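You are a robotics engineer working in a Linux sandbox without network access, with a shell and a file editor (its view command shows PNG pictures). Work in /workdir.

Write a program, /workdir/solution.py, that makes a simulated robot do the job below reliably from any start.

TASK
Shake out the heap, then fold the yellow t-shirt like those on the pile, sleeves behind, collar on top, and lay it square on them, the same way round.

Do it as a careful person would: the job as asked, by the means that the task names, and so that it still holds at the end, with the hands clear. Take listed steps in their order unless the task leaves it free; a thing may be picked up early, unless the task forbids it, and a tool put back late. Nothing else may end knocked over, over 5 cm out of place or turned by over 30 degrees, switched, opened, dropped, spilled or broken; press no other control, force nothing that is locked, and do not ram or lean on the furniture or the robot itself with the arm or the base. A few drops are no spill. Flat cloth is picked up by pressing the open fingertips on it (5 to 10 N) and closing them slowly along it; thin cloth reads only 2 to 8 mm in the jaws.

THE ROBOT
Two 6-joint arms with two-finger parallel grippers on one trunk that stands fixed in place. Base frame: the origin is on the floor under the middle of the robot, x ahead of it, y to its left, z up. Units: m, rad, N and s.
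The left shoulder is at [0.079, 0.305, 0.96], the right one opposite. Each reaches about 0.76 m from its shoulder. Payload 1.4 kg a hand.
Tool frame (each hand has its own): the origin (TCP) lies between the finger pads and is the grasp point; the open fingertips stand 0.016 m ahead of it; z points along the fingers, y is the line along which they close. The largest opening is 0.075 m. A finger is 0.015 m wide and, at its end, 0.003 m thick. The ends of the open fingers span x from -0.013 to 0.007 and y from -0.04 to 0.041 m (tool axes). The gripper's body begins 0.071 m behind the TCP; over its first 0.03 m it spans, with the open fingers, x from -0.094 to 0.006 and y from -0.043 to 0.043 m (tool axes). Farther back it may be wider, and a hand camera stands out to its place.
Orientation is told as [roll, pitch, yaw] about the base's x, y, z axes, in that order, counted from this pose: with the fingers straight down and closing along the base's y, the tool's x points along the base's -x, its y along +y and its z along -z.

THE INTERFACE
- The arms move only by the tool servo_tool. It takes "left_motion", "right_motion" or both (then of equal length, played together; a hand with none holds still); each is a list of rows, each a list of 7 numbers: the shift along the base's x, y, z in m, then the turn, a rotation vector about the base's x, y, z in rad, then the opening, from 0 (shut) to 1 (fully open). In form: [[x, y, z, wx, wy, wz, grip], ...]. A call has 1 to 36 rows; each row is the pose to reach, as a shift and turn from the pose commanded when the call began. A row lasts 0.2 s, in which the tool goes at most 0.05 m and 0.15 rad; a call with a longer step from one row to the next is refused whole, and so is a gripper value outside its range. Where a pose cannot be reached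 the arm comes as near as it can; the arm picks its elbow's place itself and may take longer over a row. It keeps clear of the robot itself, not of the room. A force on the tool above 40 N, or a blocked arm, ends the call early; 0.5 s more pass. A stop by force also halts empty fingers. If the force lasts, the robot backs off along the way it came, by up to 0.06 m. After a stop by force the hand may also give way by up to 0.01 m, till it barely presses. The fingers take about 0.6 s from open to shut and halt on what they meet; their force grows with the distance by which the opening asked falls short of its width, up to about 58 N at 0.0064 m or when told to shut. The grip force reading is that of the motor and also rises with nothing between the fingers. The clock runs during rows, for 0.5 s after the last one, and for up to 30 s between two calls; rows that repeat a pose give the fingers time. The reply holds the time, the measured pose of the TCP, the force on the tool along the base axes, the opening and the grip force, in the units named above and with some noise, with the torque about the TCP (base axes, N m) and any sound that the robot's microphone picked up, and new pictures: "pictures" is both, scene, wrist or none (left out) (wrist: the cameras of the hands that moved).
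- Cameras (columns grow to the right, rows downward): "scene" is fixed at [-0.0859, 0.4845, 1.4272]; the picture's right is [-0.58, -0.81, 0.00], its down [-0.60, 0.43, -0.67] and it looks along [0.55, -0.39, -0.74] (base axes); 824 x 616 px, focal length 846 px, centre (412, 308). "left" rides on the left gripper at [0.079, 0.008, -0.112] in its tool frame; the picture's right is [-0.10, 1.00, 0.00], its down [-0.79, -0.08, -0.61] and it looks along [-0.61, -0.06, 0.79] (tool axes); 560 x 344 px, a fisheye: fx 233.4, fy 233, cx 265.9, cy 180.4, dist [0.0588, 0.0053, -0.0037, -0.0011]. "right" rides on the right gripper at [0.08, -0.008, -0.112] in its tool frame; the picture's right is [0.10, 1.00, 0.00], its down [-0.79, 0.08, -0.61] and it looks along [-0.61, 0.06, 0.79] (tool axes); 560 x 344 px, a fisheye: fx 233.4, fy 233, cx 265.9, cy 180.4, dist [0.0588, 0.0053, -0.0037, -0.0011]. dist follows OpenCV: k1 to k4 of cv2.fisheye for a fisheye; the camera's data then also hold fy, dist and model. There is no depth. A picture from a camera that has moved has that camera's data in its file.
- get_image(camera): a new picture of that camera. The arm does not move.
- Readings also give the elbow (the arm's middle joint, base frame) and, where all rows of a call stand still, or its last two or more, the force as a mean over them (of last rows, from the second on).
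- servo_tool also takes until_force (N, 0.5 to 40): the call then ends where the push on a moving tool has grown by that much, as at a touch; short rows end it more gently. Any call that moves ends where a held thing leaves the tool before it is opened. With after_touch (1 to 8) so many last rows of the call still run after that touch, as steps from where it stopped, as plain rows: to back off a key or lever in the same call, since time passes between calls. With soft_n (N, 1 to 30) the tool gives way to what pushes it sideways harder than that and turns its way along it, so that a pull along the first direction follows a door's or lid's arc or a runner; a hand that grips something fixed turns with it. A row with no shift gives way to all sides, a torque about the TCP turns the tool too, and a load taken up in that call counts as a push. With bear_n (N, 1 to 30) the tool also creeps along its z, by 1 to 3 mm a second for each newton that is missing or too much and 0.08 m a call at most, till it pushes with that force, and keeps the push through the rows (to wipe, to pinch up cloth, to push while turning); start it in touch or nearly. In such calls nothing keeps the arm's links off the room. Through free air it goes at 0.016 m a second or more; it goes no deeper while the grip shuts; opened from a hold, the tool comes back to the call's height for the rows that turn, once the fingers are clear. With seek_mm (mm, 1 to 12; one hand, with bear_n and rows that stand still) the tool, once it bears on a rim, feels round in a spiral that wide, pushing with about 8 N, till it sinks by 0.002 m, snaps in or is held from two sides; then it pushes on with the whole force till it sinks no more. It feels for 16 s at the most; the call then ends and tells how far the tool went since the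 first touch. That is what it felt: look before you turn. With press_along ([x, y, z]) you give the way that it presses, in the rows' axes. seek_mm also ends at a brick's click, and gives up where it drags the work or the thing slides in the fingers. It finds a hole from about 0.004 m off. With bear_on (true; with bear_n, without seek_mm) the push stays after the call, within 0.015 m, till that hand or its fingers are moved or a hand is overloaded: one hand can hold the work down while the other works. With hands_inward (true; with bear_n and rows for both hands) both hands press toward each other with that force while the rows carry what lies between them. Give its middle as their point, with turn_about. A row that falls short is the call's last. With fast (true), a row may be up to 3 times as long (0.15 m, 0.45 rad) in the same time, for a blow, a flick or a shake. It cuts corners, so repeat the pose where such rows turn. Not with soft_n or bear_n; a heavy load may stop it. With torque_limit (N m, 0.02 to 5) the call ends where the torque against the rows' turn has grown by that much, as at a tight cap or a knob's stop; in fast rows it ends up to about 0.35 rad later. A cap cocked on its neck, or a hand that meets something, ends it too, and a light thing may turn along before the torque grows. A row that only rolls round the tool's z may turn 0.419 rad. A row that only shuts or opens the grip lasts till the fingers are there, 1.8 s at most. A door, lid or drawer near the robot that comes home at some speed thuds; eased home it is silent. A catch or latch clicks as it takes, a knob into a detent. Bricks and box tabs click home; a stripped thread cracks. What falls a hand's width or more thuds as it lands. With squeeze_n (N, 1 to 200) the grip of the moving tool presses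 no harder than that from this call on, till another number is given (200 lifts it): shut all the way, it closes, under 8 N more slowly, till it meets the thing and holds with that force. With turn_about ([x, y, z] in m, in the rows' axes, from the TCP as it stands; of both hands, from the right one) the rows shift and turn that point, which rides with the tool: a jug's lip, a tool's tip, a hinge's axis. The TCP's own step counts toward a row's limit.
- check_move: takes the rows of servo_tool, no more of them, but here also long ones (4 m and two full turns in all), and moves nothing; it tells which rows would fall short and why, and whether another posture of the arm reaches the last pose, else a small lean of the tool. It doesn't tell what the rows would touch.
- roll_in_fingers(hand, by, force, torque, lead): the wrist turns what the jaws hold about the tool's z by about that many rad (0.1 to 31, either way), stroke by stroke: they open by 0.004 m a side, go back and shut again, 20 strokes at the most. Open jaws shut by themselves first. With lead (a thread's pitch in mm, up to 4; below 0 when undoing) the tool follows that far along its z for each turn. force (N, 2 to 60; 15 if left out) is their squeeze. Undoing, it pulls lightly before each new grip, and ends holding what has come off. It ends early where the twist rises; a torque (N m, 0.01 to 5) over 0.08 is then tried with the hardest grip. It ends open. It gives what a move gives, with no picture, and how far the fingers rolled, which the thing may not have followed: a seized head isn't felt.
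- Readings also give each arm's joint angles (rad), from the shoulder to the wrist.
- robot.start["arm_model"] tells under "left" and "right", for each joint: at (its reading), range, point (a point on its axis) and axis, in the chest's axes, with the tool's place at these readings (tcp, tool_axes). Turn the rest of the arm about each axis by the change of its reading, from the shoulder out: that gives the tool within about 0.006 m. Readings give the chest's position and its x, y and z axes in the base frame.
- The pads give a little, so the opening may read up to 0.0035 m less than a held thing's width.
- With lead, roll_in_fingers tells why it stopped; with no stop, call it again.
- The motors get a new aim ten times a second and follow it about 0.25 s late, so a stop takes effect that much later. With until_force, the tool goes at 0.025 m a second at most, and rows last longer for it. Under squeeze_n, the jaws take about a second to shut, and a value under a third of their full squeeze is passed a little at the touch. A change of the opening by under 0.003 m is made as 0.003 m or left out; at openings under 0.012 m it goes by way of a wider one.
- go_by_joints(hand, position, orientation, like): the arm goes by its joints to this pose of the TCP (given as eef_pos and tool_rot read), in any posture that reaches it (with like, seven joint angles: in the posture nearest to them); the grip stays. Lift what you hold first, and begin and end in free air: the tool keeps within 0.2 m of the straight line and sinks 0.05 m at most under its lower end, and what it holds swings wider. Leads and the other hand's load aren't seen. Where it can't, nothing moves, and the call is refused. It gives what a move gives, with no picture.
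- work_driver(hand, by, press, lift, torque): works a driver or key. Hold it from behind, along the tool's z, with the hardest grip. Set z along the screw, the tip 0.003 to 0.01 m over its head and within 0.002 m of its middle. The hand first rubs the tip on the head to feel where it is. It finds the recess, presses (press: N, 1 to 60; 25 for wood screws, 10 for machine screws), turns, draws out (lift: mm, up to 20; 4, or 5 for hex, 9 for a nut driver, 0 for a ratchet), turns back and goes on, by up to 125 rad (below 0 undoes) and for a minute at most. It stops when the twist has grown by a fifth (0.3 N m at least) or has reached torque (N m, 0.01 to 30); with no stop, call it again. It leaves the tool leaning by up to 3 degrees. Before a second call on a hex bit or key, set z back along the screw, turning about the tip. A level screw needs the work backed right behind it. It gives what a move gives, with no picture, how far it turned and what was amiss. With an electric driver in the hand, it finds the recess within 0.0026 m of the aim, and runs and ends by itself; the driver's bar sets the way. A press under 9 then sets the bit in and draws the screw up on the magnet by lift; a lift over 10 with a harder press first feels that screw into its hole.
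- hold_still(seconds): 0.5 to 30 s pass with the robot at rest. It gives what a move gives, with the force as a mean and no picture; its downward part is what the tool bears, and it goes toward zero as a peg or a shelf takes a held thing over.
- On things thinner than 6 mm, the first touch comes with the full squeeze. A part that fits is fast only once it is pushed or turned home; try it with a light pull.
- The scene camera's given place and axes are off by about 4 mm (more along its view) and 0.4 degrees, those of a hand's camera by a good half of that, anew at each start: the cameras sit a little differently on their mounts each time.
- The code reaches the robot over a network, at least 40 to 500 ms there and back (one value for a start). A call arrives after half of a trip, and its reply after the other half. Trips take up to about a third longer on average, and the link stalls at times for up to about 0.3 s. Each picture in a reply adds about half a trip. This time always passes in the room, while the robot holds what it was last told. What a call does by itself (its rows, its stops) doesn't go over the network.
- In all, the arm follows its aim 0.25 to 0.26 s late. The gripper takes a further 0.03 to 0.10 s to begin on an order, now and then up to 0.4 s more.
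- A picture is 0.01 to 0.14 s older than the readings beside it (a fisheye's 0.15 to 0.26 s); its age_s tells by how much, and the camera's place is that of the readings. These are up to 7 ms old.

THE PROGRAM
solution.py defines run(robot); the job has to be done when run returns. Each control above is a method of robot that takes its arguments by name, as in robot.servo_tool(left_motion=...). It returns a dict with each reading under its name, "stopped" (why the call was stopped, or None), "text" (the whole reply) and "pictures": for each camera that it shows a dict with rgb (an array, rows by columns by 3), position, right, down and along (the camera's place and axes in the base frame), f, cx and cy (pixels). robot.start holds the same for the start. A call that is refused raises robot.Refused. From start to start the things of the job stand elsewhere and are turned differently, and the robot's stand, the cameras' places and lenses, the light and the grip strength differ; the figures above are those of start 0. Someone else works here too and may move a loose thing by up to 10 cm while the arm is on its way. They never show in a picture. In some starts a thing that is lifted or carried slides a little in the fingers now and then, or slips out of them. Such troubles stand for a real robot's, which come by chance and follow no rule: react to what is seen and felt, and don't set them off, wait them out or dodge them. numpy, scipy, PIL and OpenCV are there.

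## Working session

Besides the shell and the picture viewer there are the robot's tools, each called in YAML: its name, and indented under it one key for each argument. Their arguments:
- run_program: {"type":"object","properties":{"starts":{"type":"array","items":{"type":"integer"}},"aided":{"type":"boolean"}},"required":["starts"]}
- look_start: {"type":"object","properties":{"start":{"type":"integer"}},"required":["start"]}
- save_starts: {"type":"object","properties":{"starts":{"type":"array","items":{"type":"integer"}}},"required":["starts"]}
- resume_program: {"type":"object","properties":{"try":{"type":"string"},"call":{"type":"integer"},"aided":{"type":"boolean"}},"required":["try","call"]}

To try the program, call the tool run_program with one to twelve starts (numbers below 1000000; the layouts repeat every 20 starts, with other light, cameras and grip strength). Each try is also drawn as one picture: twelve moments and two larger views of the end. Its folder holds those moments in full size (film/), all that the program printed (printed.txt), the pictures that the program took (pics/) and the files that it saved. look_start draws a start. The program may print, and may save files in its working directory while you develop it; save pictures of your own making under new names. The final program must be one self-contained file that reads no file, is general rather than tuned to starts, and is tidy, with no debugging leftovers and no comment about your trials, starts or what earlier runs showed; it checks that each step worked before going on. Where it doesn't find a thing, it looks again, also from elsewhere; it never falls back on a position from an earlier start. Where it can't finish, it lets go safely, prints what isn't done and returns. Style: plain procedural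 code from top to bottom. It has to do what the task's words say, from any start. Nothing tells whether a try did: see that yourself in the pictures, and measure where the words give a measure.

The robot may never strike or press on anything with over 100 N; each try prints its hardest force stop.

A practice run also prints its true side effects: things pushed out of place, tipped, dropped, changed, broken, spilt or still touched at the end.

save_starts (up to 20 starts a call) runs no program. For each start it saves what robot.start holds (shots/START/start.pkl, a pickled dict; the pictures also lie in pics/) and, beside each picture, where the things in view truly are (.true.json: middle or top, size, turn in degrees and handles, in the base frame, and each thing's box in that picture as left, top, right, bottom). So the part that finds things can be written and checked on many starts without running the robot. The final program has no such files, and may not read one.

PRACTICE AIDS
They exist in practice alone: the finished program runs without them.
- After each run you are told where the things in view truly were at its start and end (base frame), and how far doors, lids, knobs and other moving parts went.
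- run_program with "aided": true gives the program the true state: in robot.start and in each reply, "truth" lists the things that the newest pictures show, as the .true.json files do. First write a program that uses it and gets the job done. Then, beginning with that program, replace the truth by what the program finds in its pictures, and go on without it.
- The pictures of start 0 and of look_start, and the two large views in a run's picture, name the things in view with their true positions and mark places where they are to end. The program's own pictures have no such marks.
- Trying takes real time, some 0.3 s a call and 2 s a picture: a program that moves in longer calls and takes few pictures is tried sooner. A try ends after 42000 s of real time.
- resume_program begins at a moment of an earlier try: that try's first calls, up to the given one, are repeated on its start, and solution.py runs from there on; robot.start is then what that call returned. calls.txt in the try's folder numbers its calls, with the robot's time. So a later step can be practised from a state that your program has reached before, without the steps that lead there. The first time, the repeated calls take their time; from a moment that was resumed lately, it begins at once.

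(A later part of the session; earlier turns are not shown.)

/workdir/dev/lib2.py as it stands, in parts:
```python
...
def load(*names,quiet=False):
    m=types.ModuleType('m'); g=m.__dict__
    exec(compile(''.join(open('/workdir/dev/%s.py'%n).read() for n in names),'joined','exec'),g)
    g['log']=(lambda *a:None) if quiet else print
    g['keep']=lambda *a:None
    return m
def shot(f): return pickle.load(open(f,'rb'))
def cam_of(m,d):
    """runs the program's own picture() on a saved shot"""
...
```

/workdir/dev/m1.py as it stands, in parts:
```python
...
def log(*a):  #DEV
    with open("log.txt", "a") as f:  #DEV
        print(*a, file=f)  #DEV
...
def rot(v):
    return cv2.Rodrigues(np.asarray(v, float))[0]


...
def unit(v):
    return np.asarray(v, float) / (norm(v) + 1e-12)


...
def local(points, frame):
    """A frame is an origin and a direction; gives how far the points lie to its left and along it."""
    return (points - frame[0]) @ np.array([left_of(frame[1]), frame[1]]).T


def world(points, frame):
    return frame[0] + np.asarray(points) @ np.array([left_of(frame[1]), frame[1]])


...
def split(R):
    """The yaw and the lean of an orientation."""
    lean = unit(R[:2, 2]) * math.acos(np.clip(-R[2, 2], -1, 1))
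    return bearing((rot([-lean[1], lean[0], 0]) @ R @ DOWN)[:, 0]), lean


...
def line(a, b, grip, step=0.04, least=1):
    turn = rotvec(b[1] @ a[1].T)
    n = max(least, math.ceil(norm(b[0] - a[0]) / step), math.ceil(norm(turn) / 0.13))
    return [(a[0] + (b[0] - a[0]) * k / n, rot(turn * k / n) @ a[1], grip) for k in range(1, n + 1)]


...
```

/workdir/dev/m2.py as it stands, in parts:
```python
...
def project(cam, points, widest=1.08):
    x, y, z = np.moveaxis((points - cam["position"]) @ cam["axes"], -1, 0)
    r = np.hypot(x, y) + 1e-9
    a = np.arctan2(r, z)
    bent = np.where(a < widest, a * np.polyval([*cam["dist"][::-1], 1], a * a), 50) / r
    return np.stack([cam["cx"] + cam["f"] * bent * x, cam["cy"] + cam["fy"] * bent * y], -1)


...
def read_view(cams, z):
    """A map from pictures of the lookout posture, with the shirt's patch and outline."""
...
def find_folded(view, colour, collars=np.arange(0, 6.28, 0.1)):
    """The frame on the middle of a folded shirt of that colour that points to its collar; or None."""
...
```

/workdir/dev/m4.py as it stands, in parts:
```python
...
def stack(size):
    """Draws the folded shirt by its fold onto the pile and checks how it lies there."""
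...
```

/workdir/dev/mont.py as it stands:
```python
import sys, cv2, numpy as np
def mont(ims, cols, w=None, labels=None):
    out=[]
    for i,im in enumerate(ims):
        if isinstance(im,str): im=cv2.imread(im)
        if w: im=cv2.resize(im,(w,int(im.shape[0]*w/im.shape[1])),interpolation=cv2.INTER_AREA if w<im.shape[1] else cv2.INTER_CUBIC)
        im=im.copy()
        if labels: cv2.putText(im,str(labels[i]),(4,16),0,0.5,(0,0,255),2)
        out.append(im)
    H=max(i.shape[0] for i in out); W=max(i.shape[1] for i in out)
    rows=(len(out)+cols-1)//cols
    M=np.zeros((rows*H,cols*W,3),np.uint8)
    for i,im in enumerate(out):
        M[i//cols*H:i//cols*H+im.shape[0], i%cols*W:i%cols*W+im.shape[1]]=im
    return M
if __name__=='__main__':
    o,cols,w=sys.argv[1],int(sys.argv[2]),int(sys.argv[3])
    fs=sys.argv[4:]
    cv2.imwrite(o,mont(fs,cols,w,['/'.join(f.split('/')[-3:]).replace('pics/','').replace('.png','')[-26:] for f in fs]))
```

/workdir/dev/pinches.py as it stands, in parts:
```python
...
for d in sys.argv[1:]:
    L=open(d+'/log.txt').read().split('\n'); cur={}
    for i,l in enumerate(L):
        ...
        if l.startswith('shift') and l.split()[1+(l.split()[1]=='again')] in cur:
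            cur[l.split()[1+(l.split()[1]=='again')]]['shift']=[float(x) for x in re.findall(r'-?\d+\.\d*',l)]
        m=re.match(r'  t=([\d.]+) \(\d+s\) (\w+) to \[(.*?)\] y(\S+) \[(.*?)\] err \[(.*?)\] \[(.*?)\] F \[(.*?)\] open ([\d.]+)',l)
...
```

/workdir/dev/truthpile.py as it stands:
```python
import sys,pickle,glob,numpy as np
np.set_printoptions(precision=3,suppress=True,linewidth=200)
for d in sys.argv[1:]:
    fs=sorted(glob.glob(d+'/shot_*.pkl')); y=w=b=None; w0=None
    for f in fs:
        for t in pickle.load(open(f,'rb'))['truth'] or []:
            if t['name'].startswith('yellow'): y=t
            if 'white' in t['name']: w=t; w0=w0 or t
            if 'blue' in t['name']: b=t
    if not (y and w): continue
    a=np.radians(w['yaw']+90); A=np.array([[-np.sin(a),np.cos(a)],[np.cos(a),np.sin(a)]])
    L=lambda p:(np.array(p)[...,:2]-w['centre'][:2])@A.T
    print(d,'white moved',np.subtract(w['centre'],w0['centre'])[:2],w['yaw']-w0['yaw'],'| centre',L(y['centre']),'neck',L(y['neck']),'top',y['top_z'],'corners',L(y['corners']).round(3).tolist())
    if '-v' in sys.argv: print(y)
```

```bash
cd /workdir; python3 dev/truthpile.py runs/028_* | cut -c1-260; ls runs/028_start40 runs/028_start40/film; python3 dev/truthpile.py -v runs/028_start40 | tail -1; cat dev/lib2.py; cat dev/raw.py
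```

```text
runs/028_start25 white moved [0. 0.] 0.0 | centre [ 0.017 -0.01 ] neck [0.009 0.094] top 0.82 corners [[-0.051, -0.116], [-0.099, 0.074], [0.11, 0.108], [0.1, -0.104]]
runs/028_start28 white moved [0. 0.] 0.0 | centre [ 0.019 -0.009] neck [0.026 0.11 ] top 0.827 corners [[-0.088, -0.097], [-0.079, 0.105], [0.117, 0.091], [0.082, -0.119]]
runs/028_start29 white moved [0. 0.] 0.0 | centre [-0.369  0.071] neck [-0.358  0.029] top 1.207 corners [[-0.532, -0.092], [-0.546, -0.07], [-0.268, 0.218], [-0.231, 0.194]]
runs/028_start32 white moved [-0.001  0.   ] 1.0 | centre [-0.007 -0.029] neck [-0.006  0.091] top 0.831 corners [[0.063, -0.129], [-0.104, -0.115], [-0.084, 0.09], [0.092, 0.084]]
runs/028_start33 white moved [ 0.    -0.001] 0.0 | centre [ 0.006 -0.   ] neck [0.024 0.092] top 0.826 corners [[0.067, -0.102], [-0.077, -0.087], [-0.099, 0.112], [0.131, 0.059]]
runs/028_start35 white moved [0. 0.] 0.0 | centre [-0.37  -0.038] neck [-0.355 -0.039] top 1.208 corners [[-0.388, -0.223], [-0.431, -0.198], [-0.355, 0.148], [-0.337, 0.141]]
runs/028_start36 white moved [0. 0.] 0.0 | centre [-0.012 -0.036] neck [-0.061  0.076] top 0.857 corners [[-0.054, -0.122], [-0.104, 0.075], [0.061, 0.091], [0.066, -0.116]]
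runs/028_start38 white moved [0. 0.] 0.0 | centre [-0.349  0.004] neck [-0.335 -0.013] top 1.208 corners [[-0.32, -0.18], [-0.377, -0.186], [-0.354, 0.194], [-0.312, 0.186]]
runs/028_start40 white moved [0. 0.] 0.0 | centre [-0.002 -0.015] neck [-0.023  0.091] top 0.838 corners [[-0.057, -0.104], [-0.105, 0.075], [0.073, 0.097], [0.105, -0.088]]
runs/028_start41 white moved [0. 0.] 0.0 | centre [-0.002 -0.026] neck [-0.011  0.072] top 0.83 corners [[-0.076, -0.118], [-0.097, 0.074], [0.096, 0.07], [0.069, -0.12]]
runs/028_start42 white moved [0. 0.] 0.0 | centre [ 0.017 -0.002] neck [-0.009  0.097] top 0.824 corners [[0.092, -0.102], [-0.073, -0.099], [-0.092, 0.099], [0.117, 0.09]]
runs/028_start43 white moved [0. 0.] 0.0 | centre [ 0.011 -0.017] neck [-0.021  0.104] top 0.828 corners [[-0.057, -0.134], [-0.114, 0.064], [0.104, 0.104], [0.113, -0.087]]
runs/028_start40:
calls.txt
film
film.png
log.txt
pics
printed.txt
shot_001_003_left_after_None.pkl
shot_002_008_left_hover.pkl
shot_003_024_scene_hang.pkl
shot_004_035_left_after_tip.pkl
shot_005_039_left_hover.pkl
shot_006_049_scene_hang.pkl
shot_007_059_left_after_tip.pkl
shot_008_061_left_more.pkl
shot_009_067_left_hover.pkl
shot_010_067_right_hover.pkl
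shot_011_082_scene_hang.pkl
shot_012_092_left_after_pair.pkl
shot_013_097_left_hover.pkl
shot_014_097_right_hover.pkl
shot_015_113_scene_hang.pkl
shot_016_123_left_after_pair.pkl
shot_017_126_left_hover.pkl
shot_018_126_right_hover.pkl
shot_019_142_scene_hang.pkl
shot_020_151_left_after_hem.pkl
shot_021_156_left_hover.pkl
shot_022_174_left_side.pkl
shot_023_178_left_hover.pkl
shot_024_196_left_side.pkl
shot_025_201_left_hover.pkl
shot_026_219_left_side.pkl
shot_027_224_left_hover.pkl
shot_028_241_left_side.pkl
shot_029_245_left_hover.pkl
shot_030_245_right_hover.pkl
shot_031_264_left_half.pkl
shot_032_268_left_hover.pkl
shot_033_268_right_hover.pkl
shot_034_289_left_pile.pkl
shot_035_292_left_pileclose.pkl
shot_036_297_left_flipped.pkl
shot_037_304_left_hover.pkl
shot_038_312_left_pinched.pkl
shot_039_321_scene_towing.pkl
shot_040_321_left_towing.pkl
shot_041_324_left_laid.pkl
shot_042_326_left_released.pkl
shot_043_326_scene_released.pkl
shot_044_330_left_flipped.pkl
solution.py

runs/028_start40/film:
00_0s.png
01_24s.png
02_46s.png
03_67s.png
04_82s.png
05_114s.png
06_136s.png
07_170s.png
08_201s.png
09_255s.png
10_304s.png
11_331s.png
{'name': 'yellow t-shirt', 'centre': [0.069, 0.572, 0.798], 'corners': [[0.049, 0.469, 0.792], [0.206, 0.567, 0.793], [0.091, 0.705, 0.8], [-0.059, 0.591, 0.794]], 'top_z': 0.838, 'own_corners': [[0.113, 0.68, 0.794], [0.193, 0.565, 0.781], [0.119, 0.557, 0.788], [0.091, 0.607, 0.791]], 'lies_open': 0.28, 'neck': [0.157, 0.635, 0.79]}
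import sys,glob,pickle,numpy as np,cv2,types
sys.path.insert(0,'/workdir/dev')
from mont import mont
def load(*names,quiet=False):
    m=types.ModuleType('m'); g=m.__dict__
    exec(compile(''.join(open('/workdir/dev/%s.py'%n).read() for n in names),'joined','exec'),g)
    g['log']=(lambda *a:None) if quiet else print
    g['keep']=lambda *a:None
    return m
def shot(f): return pickle.load(open(f,'rb'))
def cam_of(m,d):
    """runs the program's own picture() on a saved shot"""
    h=d['hand']; p,R=d['pose']
    class Rb:
        def get_image(s,camera): return dict(pictures={h:d['cam']})
    m.S.update(robot=Rb(),reply={h+'_eef_pos':p,h+'_tool_rot':m.Rotation.from_matrix(R@m.DOWN).as_euler('xyz'),h+'_opening':d['opening']})
    cam=m.picture(h)
    if 'weight' in d: m.S.update(weight=d['weight'],evidence=d['evidence'])
    else: m.S.update(weight=np.eye(3)*400,evidence=400*cam['axes'].T@d.get('turn',np.zeros(3)))
    return cam
def crop(im,x0=0.1,x1=0.85,y0=-0.1,y1=0.7,scale=1.0):
    i=lambda v:int(round((v+0.25)/0.002))
    im=np.ascontiguousarray(im[max(0,i(y0)):i(y1),max(0,i(x0)):i(x1)].swapaxes(0,1)[::-1,::-1])
    return cv2.resize(im,None,fx=scale,fy=scale,interpolation=cv2.INTER_AREA if scale<1 else cv2.INTER_LINEAR) if scale!=1 else im
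def px(xy): return tuple(int(round((v+0.25)/0.002)) for v in xy[:2])
def truth_of(d,name='yellow'):
    for t in d.get('truth') or []:
        if name in t['name']: return t
def name(f): return f.split('/')[-2][4:]+' '+f.split('/')[-1][5:-4].replace('_left','').replace('_right','R')
def box(m,im,frame,hw,w0,w1,col):
    cv2.polylines(im,[np.int32([px(m.world(q,frame)) for q in ((hw,w0),(hw,w1),(-hw,w1),(-hw,w0))])],True,col,1)
import sys,pickle,cv2
sys.path.insert(0,'/workdir/dev')
from mont import mont
cols,w=int(sys.argv[1]),int(sys.argv[2]); fs=sys.argv[3:]; ims=[]
for f in fs:
    d=pickle.load(open(f,'rb')); im=d['cam']['rgb'][...,::-1]
    ims.append(im if d['hand']=='scene' else im[::-1,::-1])
cv2.imwrite('/workdir/view/a.png',mont(ims,cols,w,[f.split('/')[-2][4:]+' '+f.split('/')[-1][5:-4] for f in fs]))
```

View /workdir/runs/028_start40/film.png

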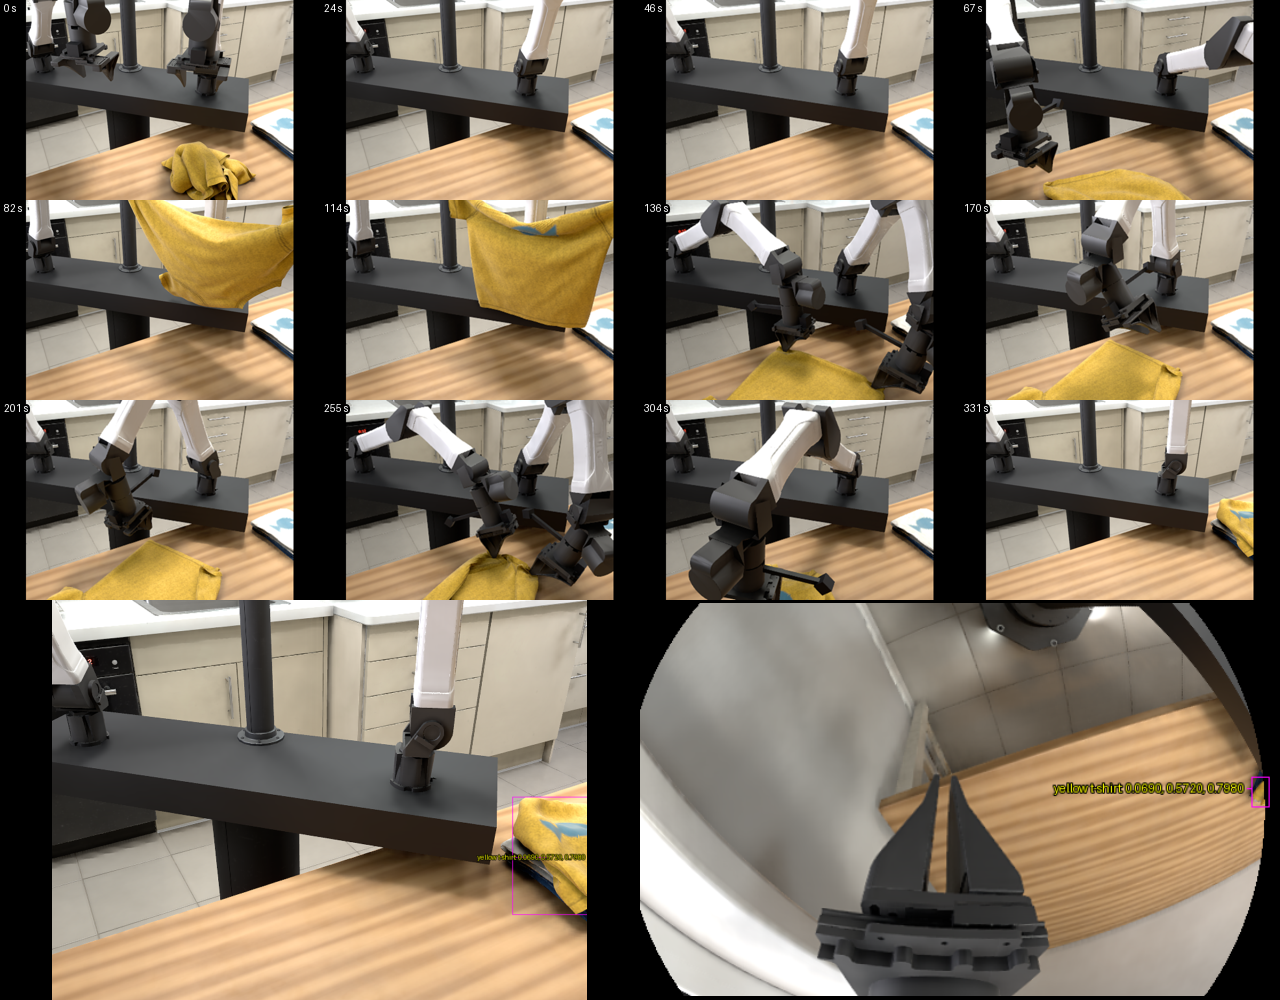

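```bash
cd /workdir; cat > dev/final.py <<'EOF'
"""final.py cols runs... -> last lookout view in the believed pile frame, pile outline red, +2.5 cm orange"""
import sys; sys.path.insert(0,'/workdir/dev')
from lib2 import *
m=load('m1','m2',quiet=True); ims=[]; names=[]
def rect(cam,turn,fr,z,half=0.17,step=0.0008):
    st=np.arange(-half,half,step); pts=m.world(np.stack(np.meshgrid(-st,-st),-1),fr)
    P=(np.dstack([pts,np.full(pts.shape[:2],z)])-cam['tcp'])@m.rot(cam['axes']@turn)+cam['tcp']
    pix=m.project(cam,P).astype(np.float32)
    return np.ascontiguousarray(cv2.remap(cam['rgb'],pix[...,0],pix[...,1],cv2.INTER_CUBIC)[...,::-1]), (lambda q:(int((half-q[0])/step),int((half-q[1])/step)))
if __name__=='__main__':
  for r in sys.argv[2:]:
    fs=sorted(glob.glob(r+'/shot_*_flipped.pkl')); ps=sorted(glob.glob(r+'/shot_*_left_pile.pkl'))
    if len(fs)<2: continue
    d=shot(fs[-1]); dp=shot(ps[-1]); cp=cam_of(m,dp); cam=cam_of(m,d)
    pile=m.find_folded(m.read_view([cp],m.PILE_Z-0.01),'pale')
    im,P=rect(cam,d['eps'],pile,0.79)
    cv2.rectangle(im,P((0.0945,0.1145)),P((-0.0945,-0.1145)),(0,0,255),1); cv2.rectangle(im,P((0.1195,0.1395)),P((-0.1195,-0.1395)),(255,0,0),1)
    ims.append(im); names.append(r.split('/')[-1])
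  cv2.imwrite('/workdir/view/a.png',mont(ims,int(sys.argv[1]),None,names))
EOF
python3 dev/final.py 3 runs/028_*
```

```text
(no output)
```

View /workdir/view/a.png

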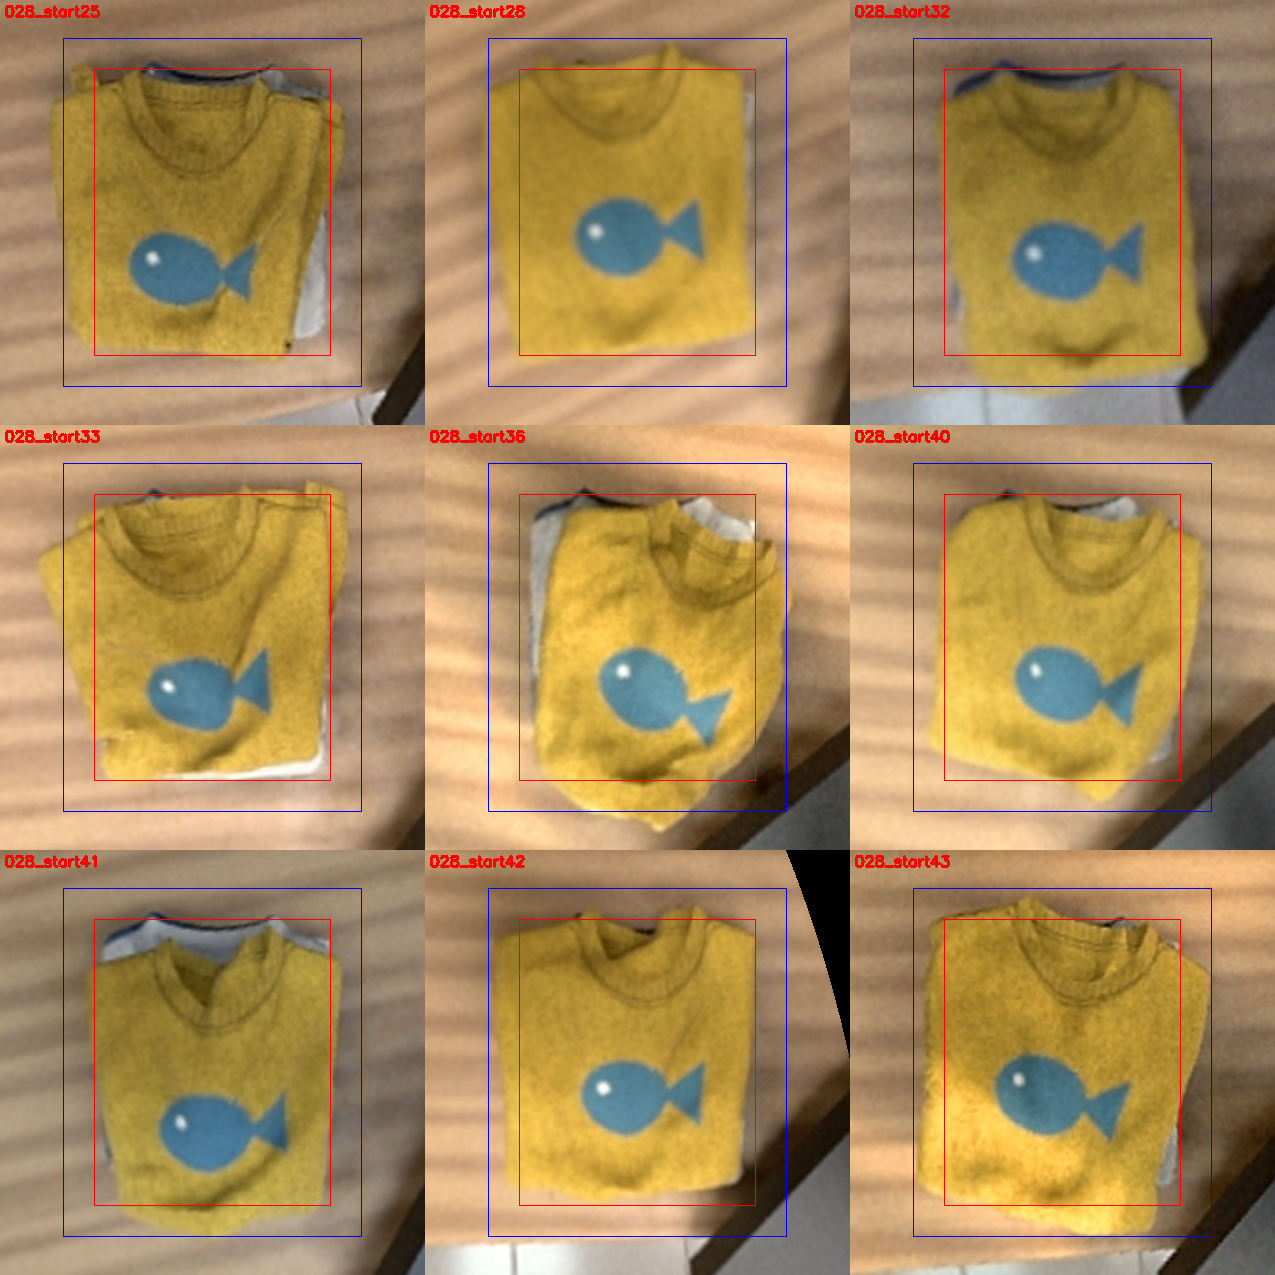

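```bash
cd /workdir; cat > dev/stages.py <<'EOF'
"""stages.py runs... -> flat, sides done, half, flipped, final for each run (rows)"""
import sys; sys.path.insert(0,'/workdir/dev')
from lib2 import *
import final
m=final.m; ims=[]; names=[]
def rect(cam,turn,fr,z,hu,hw,step):
    pts=m.world(np.stack(np.meshgrid(-np.arange(-hu,hu,step),-np.arange(-hw,hw,step)),-1),fr)
    P=(np.dstack([pts,np.full(pts.shape[:2],z)])-cam['tcp'])@m.rot(cam['axes']@turn)+cam['tcp']
    pix=m.project(cam,P).astype(np.float32)
    return np.ascontiguousarray(cv2.remap(cam['rgb'],pix[...,0],pix[...,1],cv2.INTER_CUBIC)[...,::-1]), (lambda q:(int((hu-q[0])/step),int((hw-q[1])/step)))
rows=[]
for r in sys.argv[1:]:
    g=lambda t:sorted(glob.glob(r+'/shot_*_left_%s.pkl'%t))
    if not g('half'): continue
    row=[]; step=0.0015
    dh=shot(g('half')[-1]); fr=dh['frame']; mid=(m.world([0,0.21],fr),fr[1])
    sides=g('side')
    for f,z,hu in ((g('after_hem')[-1],0.744,0.27),(sides[-1],0.75,0.16),(g('half')[-1],0.755,0.16)):
        d=shot(f); im,P=rect(cam_of(m,d),d['eps'],mid,z,hu,0.24,step)
        cv2.rectangle(im,P((0.0945,0.215)),P((-0.0945,-0.21)),(0,0,255),1); row.append(im)
    for k,f in enumerate(g('flipped')[:2]):
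        d=shot(f); cam=cam_of(m,d)
        if k==0: fo=m.find_folded(m.read_view([cam],0.755),'yellow',np.pi+np.arange(-1,1.01,0.1)); fo=(fo[0],np.array([-1.,0]))
        else: fo=m.find_folded(m.read_view([cam_of(m,shot(g('pile')[-1]))],m.PILE_Z-0.01),'pale'); cam=cam_of(m,d)
        im,P=rect(cam,d['eps'],fo,(0.755,0.79)[k],0.16,0.24,step); cv2.rectangle(im,P((0.0945,0.1145)),P((-0.0945,-0.1145)),(0,0,255),1); row.append(im)
    while len(row)<5: row.append(np.zeros_like(row[1]))
    row=np.hstack(row); cv2.putText(row,r.split('/')[-1],(4,14),0,0.5,(0,0,255),1); rows.append(row)
cv2.imwrite('/workdir/view/a.png',np.vstack(rows))
EOF
python3 dev/stages.py runs/028_start{25,28,32,33}; cp view/a.png view/b.png; python3 dev/stages.py runs/028_start{36,40,41,42,43}
```

```text
(no output)
```

View /workdir/view/b.png

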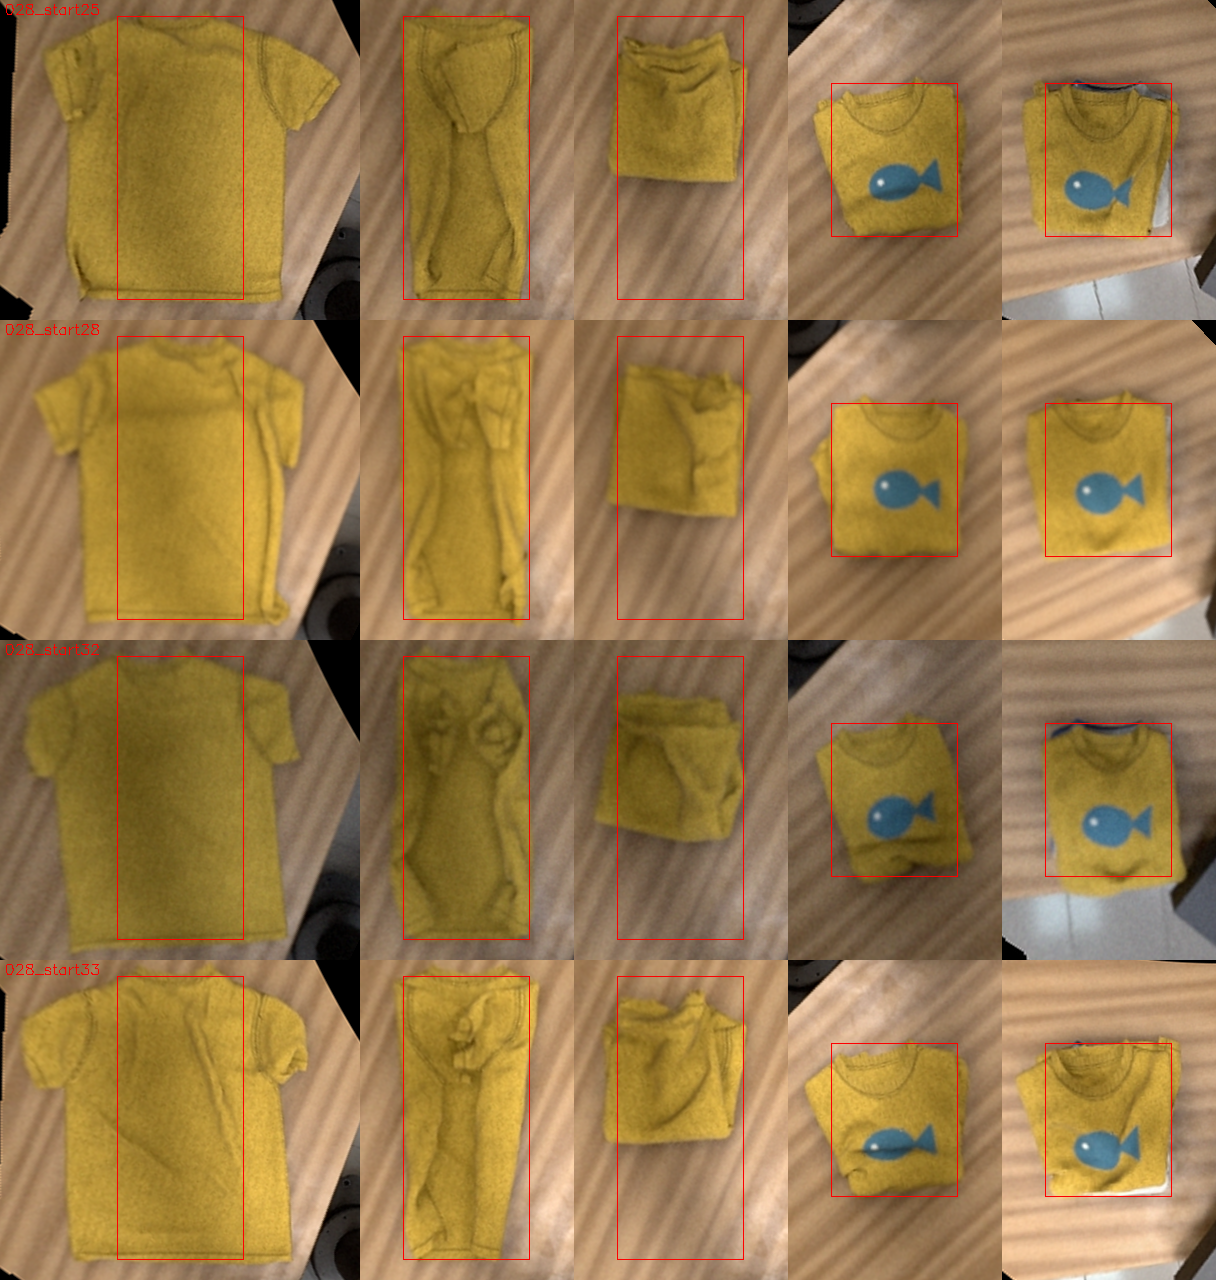

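View /workdir/view/a.png

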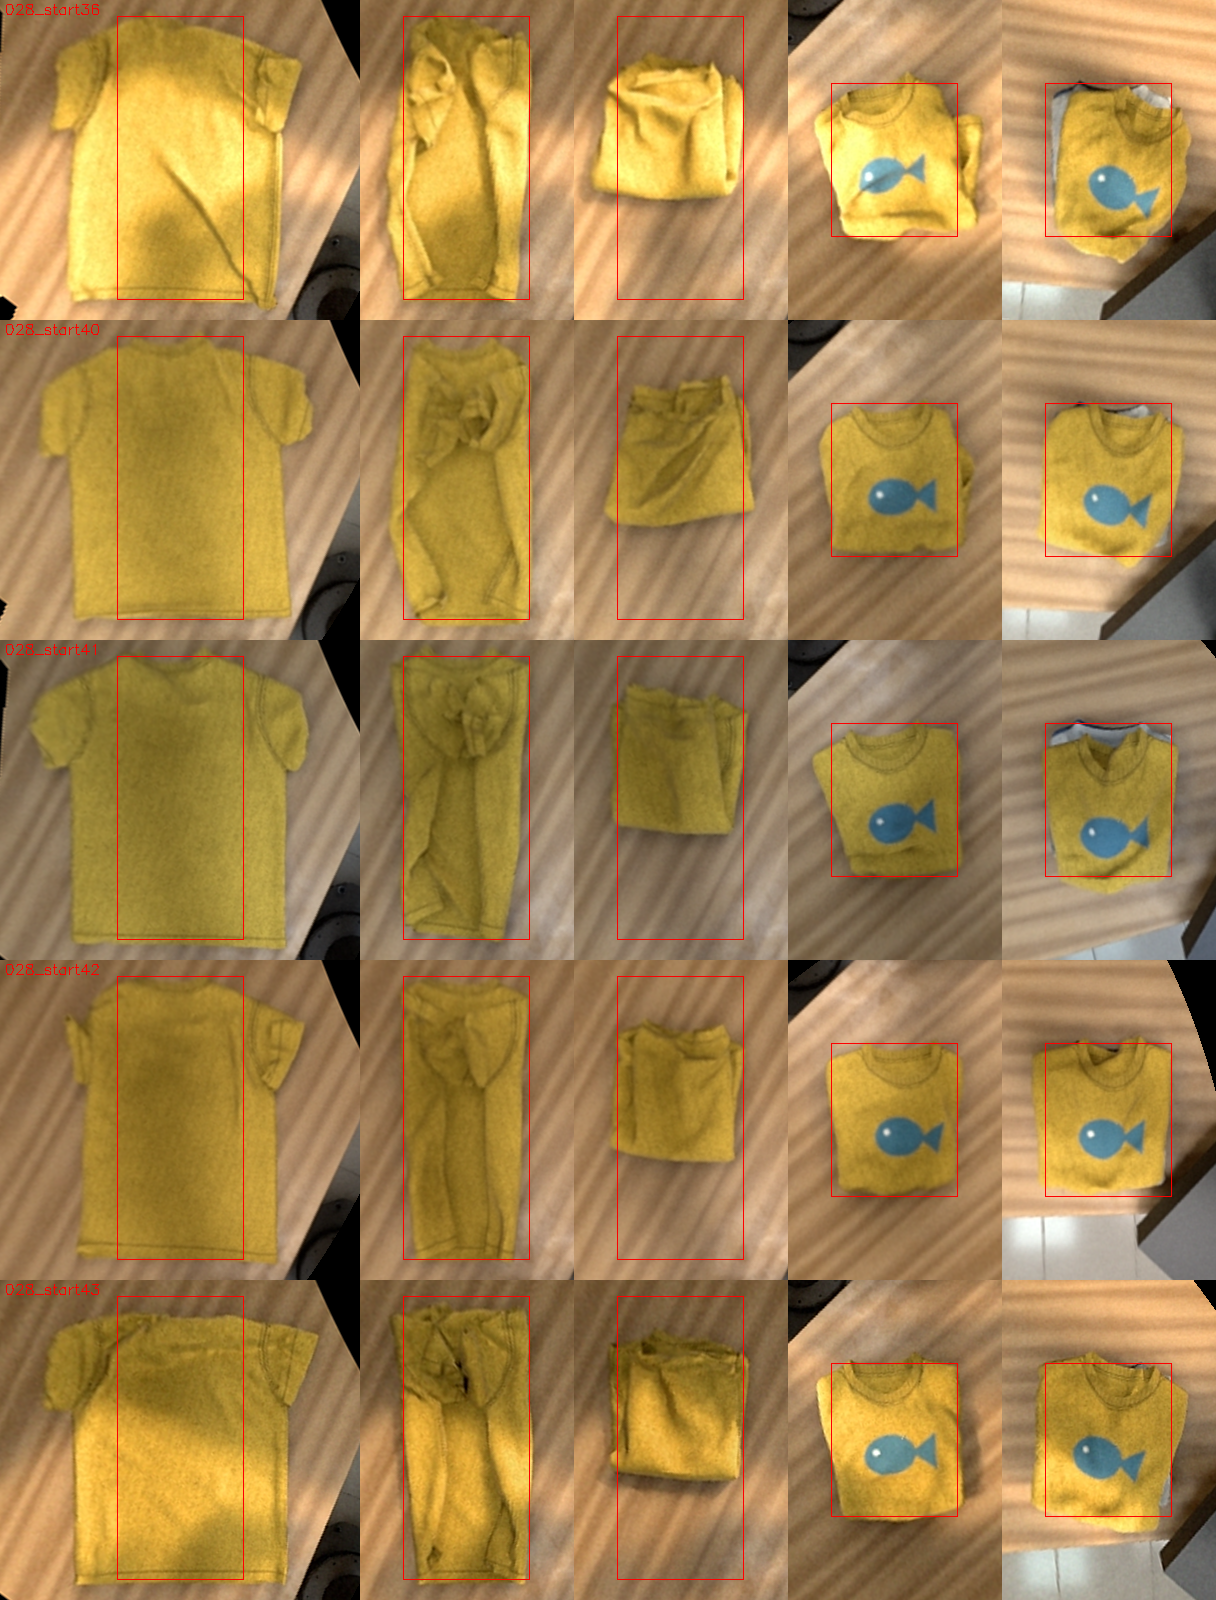

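```bash
cd /workdir; cat > dev/towv.py <<'EOF'
"""towv.py runs... -> pinched, tow stop, laid, released in the believed pile frame"""
import sys,re; sys.path.insert(0,'/workdir/dev')
from lib2 import *
import final
m=final.m
def rect(cam,fr,z,hu,w0,w1,step):
    pts=m.world(np.stack(np.meshgrid(-np.arange(-hu,hu,step),-np.arange(-w1,-w0,step)),-1),fr)
    pix=m.project(cam,np.dstack([pts,np.full(pts.shape[:2],z)])).astype(np.float32)
    return np.ascontiguousarray(cv2.remap(cam['rgb'],pix[...,0],pix[...,1],cv2.INTER_CUBIC)[...,::-1]), (lambda q:(int((hu-q[0])/step),int((w1-q[1])/step)))
rows=[]
for r in sys.argv[1:]:
    g=lambda t:sorted(glob.glob(r+'/shot_*_left_%s.pkl'%t))
    if not g('laid'): continue
    l=[x for x in open(r+'/log.txt') if x.startswith('PILE')][-1].split('close')[1]
    v=[float(x) for x in re.findall(r'-?\d+\.\d*',l)[:4]]; pile=(np.array(v[:2]),m.unit(v[2:]))
    row=[]
    for t,z in (('pileclose',0.774),('towing',0.77),('laid',0.795),('released',0.795)):
        d=shot(g(t)[0]); cam=cam_of(m,d); im,P=rect(cam,pile,z,0.16,-0.16,0.3,0.002)
        cv2.rectangle(im,P((0.0945,0.1145)),P((-0.0945,-0.1145)),(0,0,255),1); cv2.line(im,P((0,0.3)),P((0,-0.16)),(0,0,255),1)
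        tip=d['pose'][0]+0.016*d['pose'][1][:,2]; cv2.circle(im,P(m.local(tip[:2],pile)),3,(0,255,0),-1); row.append(im)
    row=np.hstack(row); cv2.putText(row,r.split('/')[-1],(4,14),0,0.5,(0,0,255),1); rows.append(row)
if len(rows)%2: rows.append(np.zeros_like(rows[0]))
cv2.imwrite('/workdir/view/a.png',np.vstack([np.hstack(rows[i:i+2]) for i in range(0,len(rows),2)]))
EOF
python3 dev/towv.py runs/028_*; cp view/a.png view/b.png; python3 dev/raw.py 3 420 runs/028_*/shot_*left_towing.pkl; which gcc cc clang g++ tcc; python3 -c "import numba" ; python3 -c "import mujoco"; pip list 2>/dev/null | head -40
```

```text
which: no gcc in (/usr/local/sbin:/usr/local/bin:/usr/sbin:/usr/bin:/sbin:/bin)
which: no cc in (/usr/local/sbin:/usr/local/bin:/usr/sbin:/usr/bin:/sbin:/bin)
which: no clang in (/usr/local/sbin:/usr/local/bin:/usr/sbin:/usr/bin:/sbin:/bin)
which: no g++ in (/usr/local/sbin:/usr/local/bin:/usr/sbin:/usr/bin:/sbin:/bin)
which: no tcc in (/usr/local/sbin:/usr/local/bin:/usr/sbin:/usr/bin:/sbin:/bin)
Traceback (most recent call last):
  File "<string>", line 1, in <module>
    import numba
ModuleNotFoundError: No module named 'numba'
```

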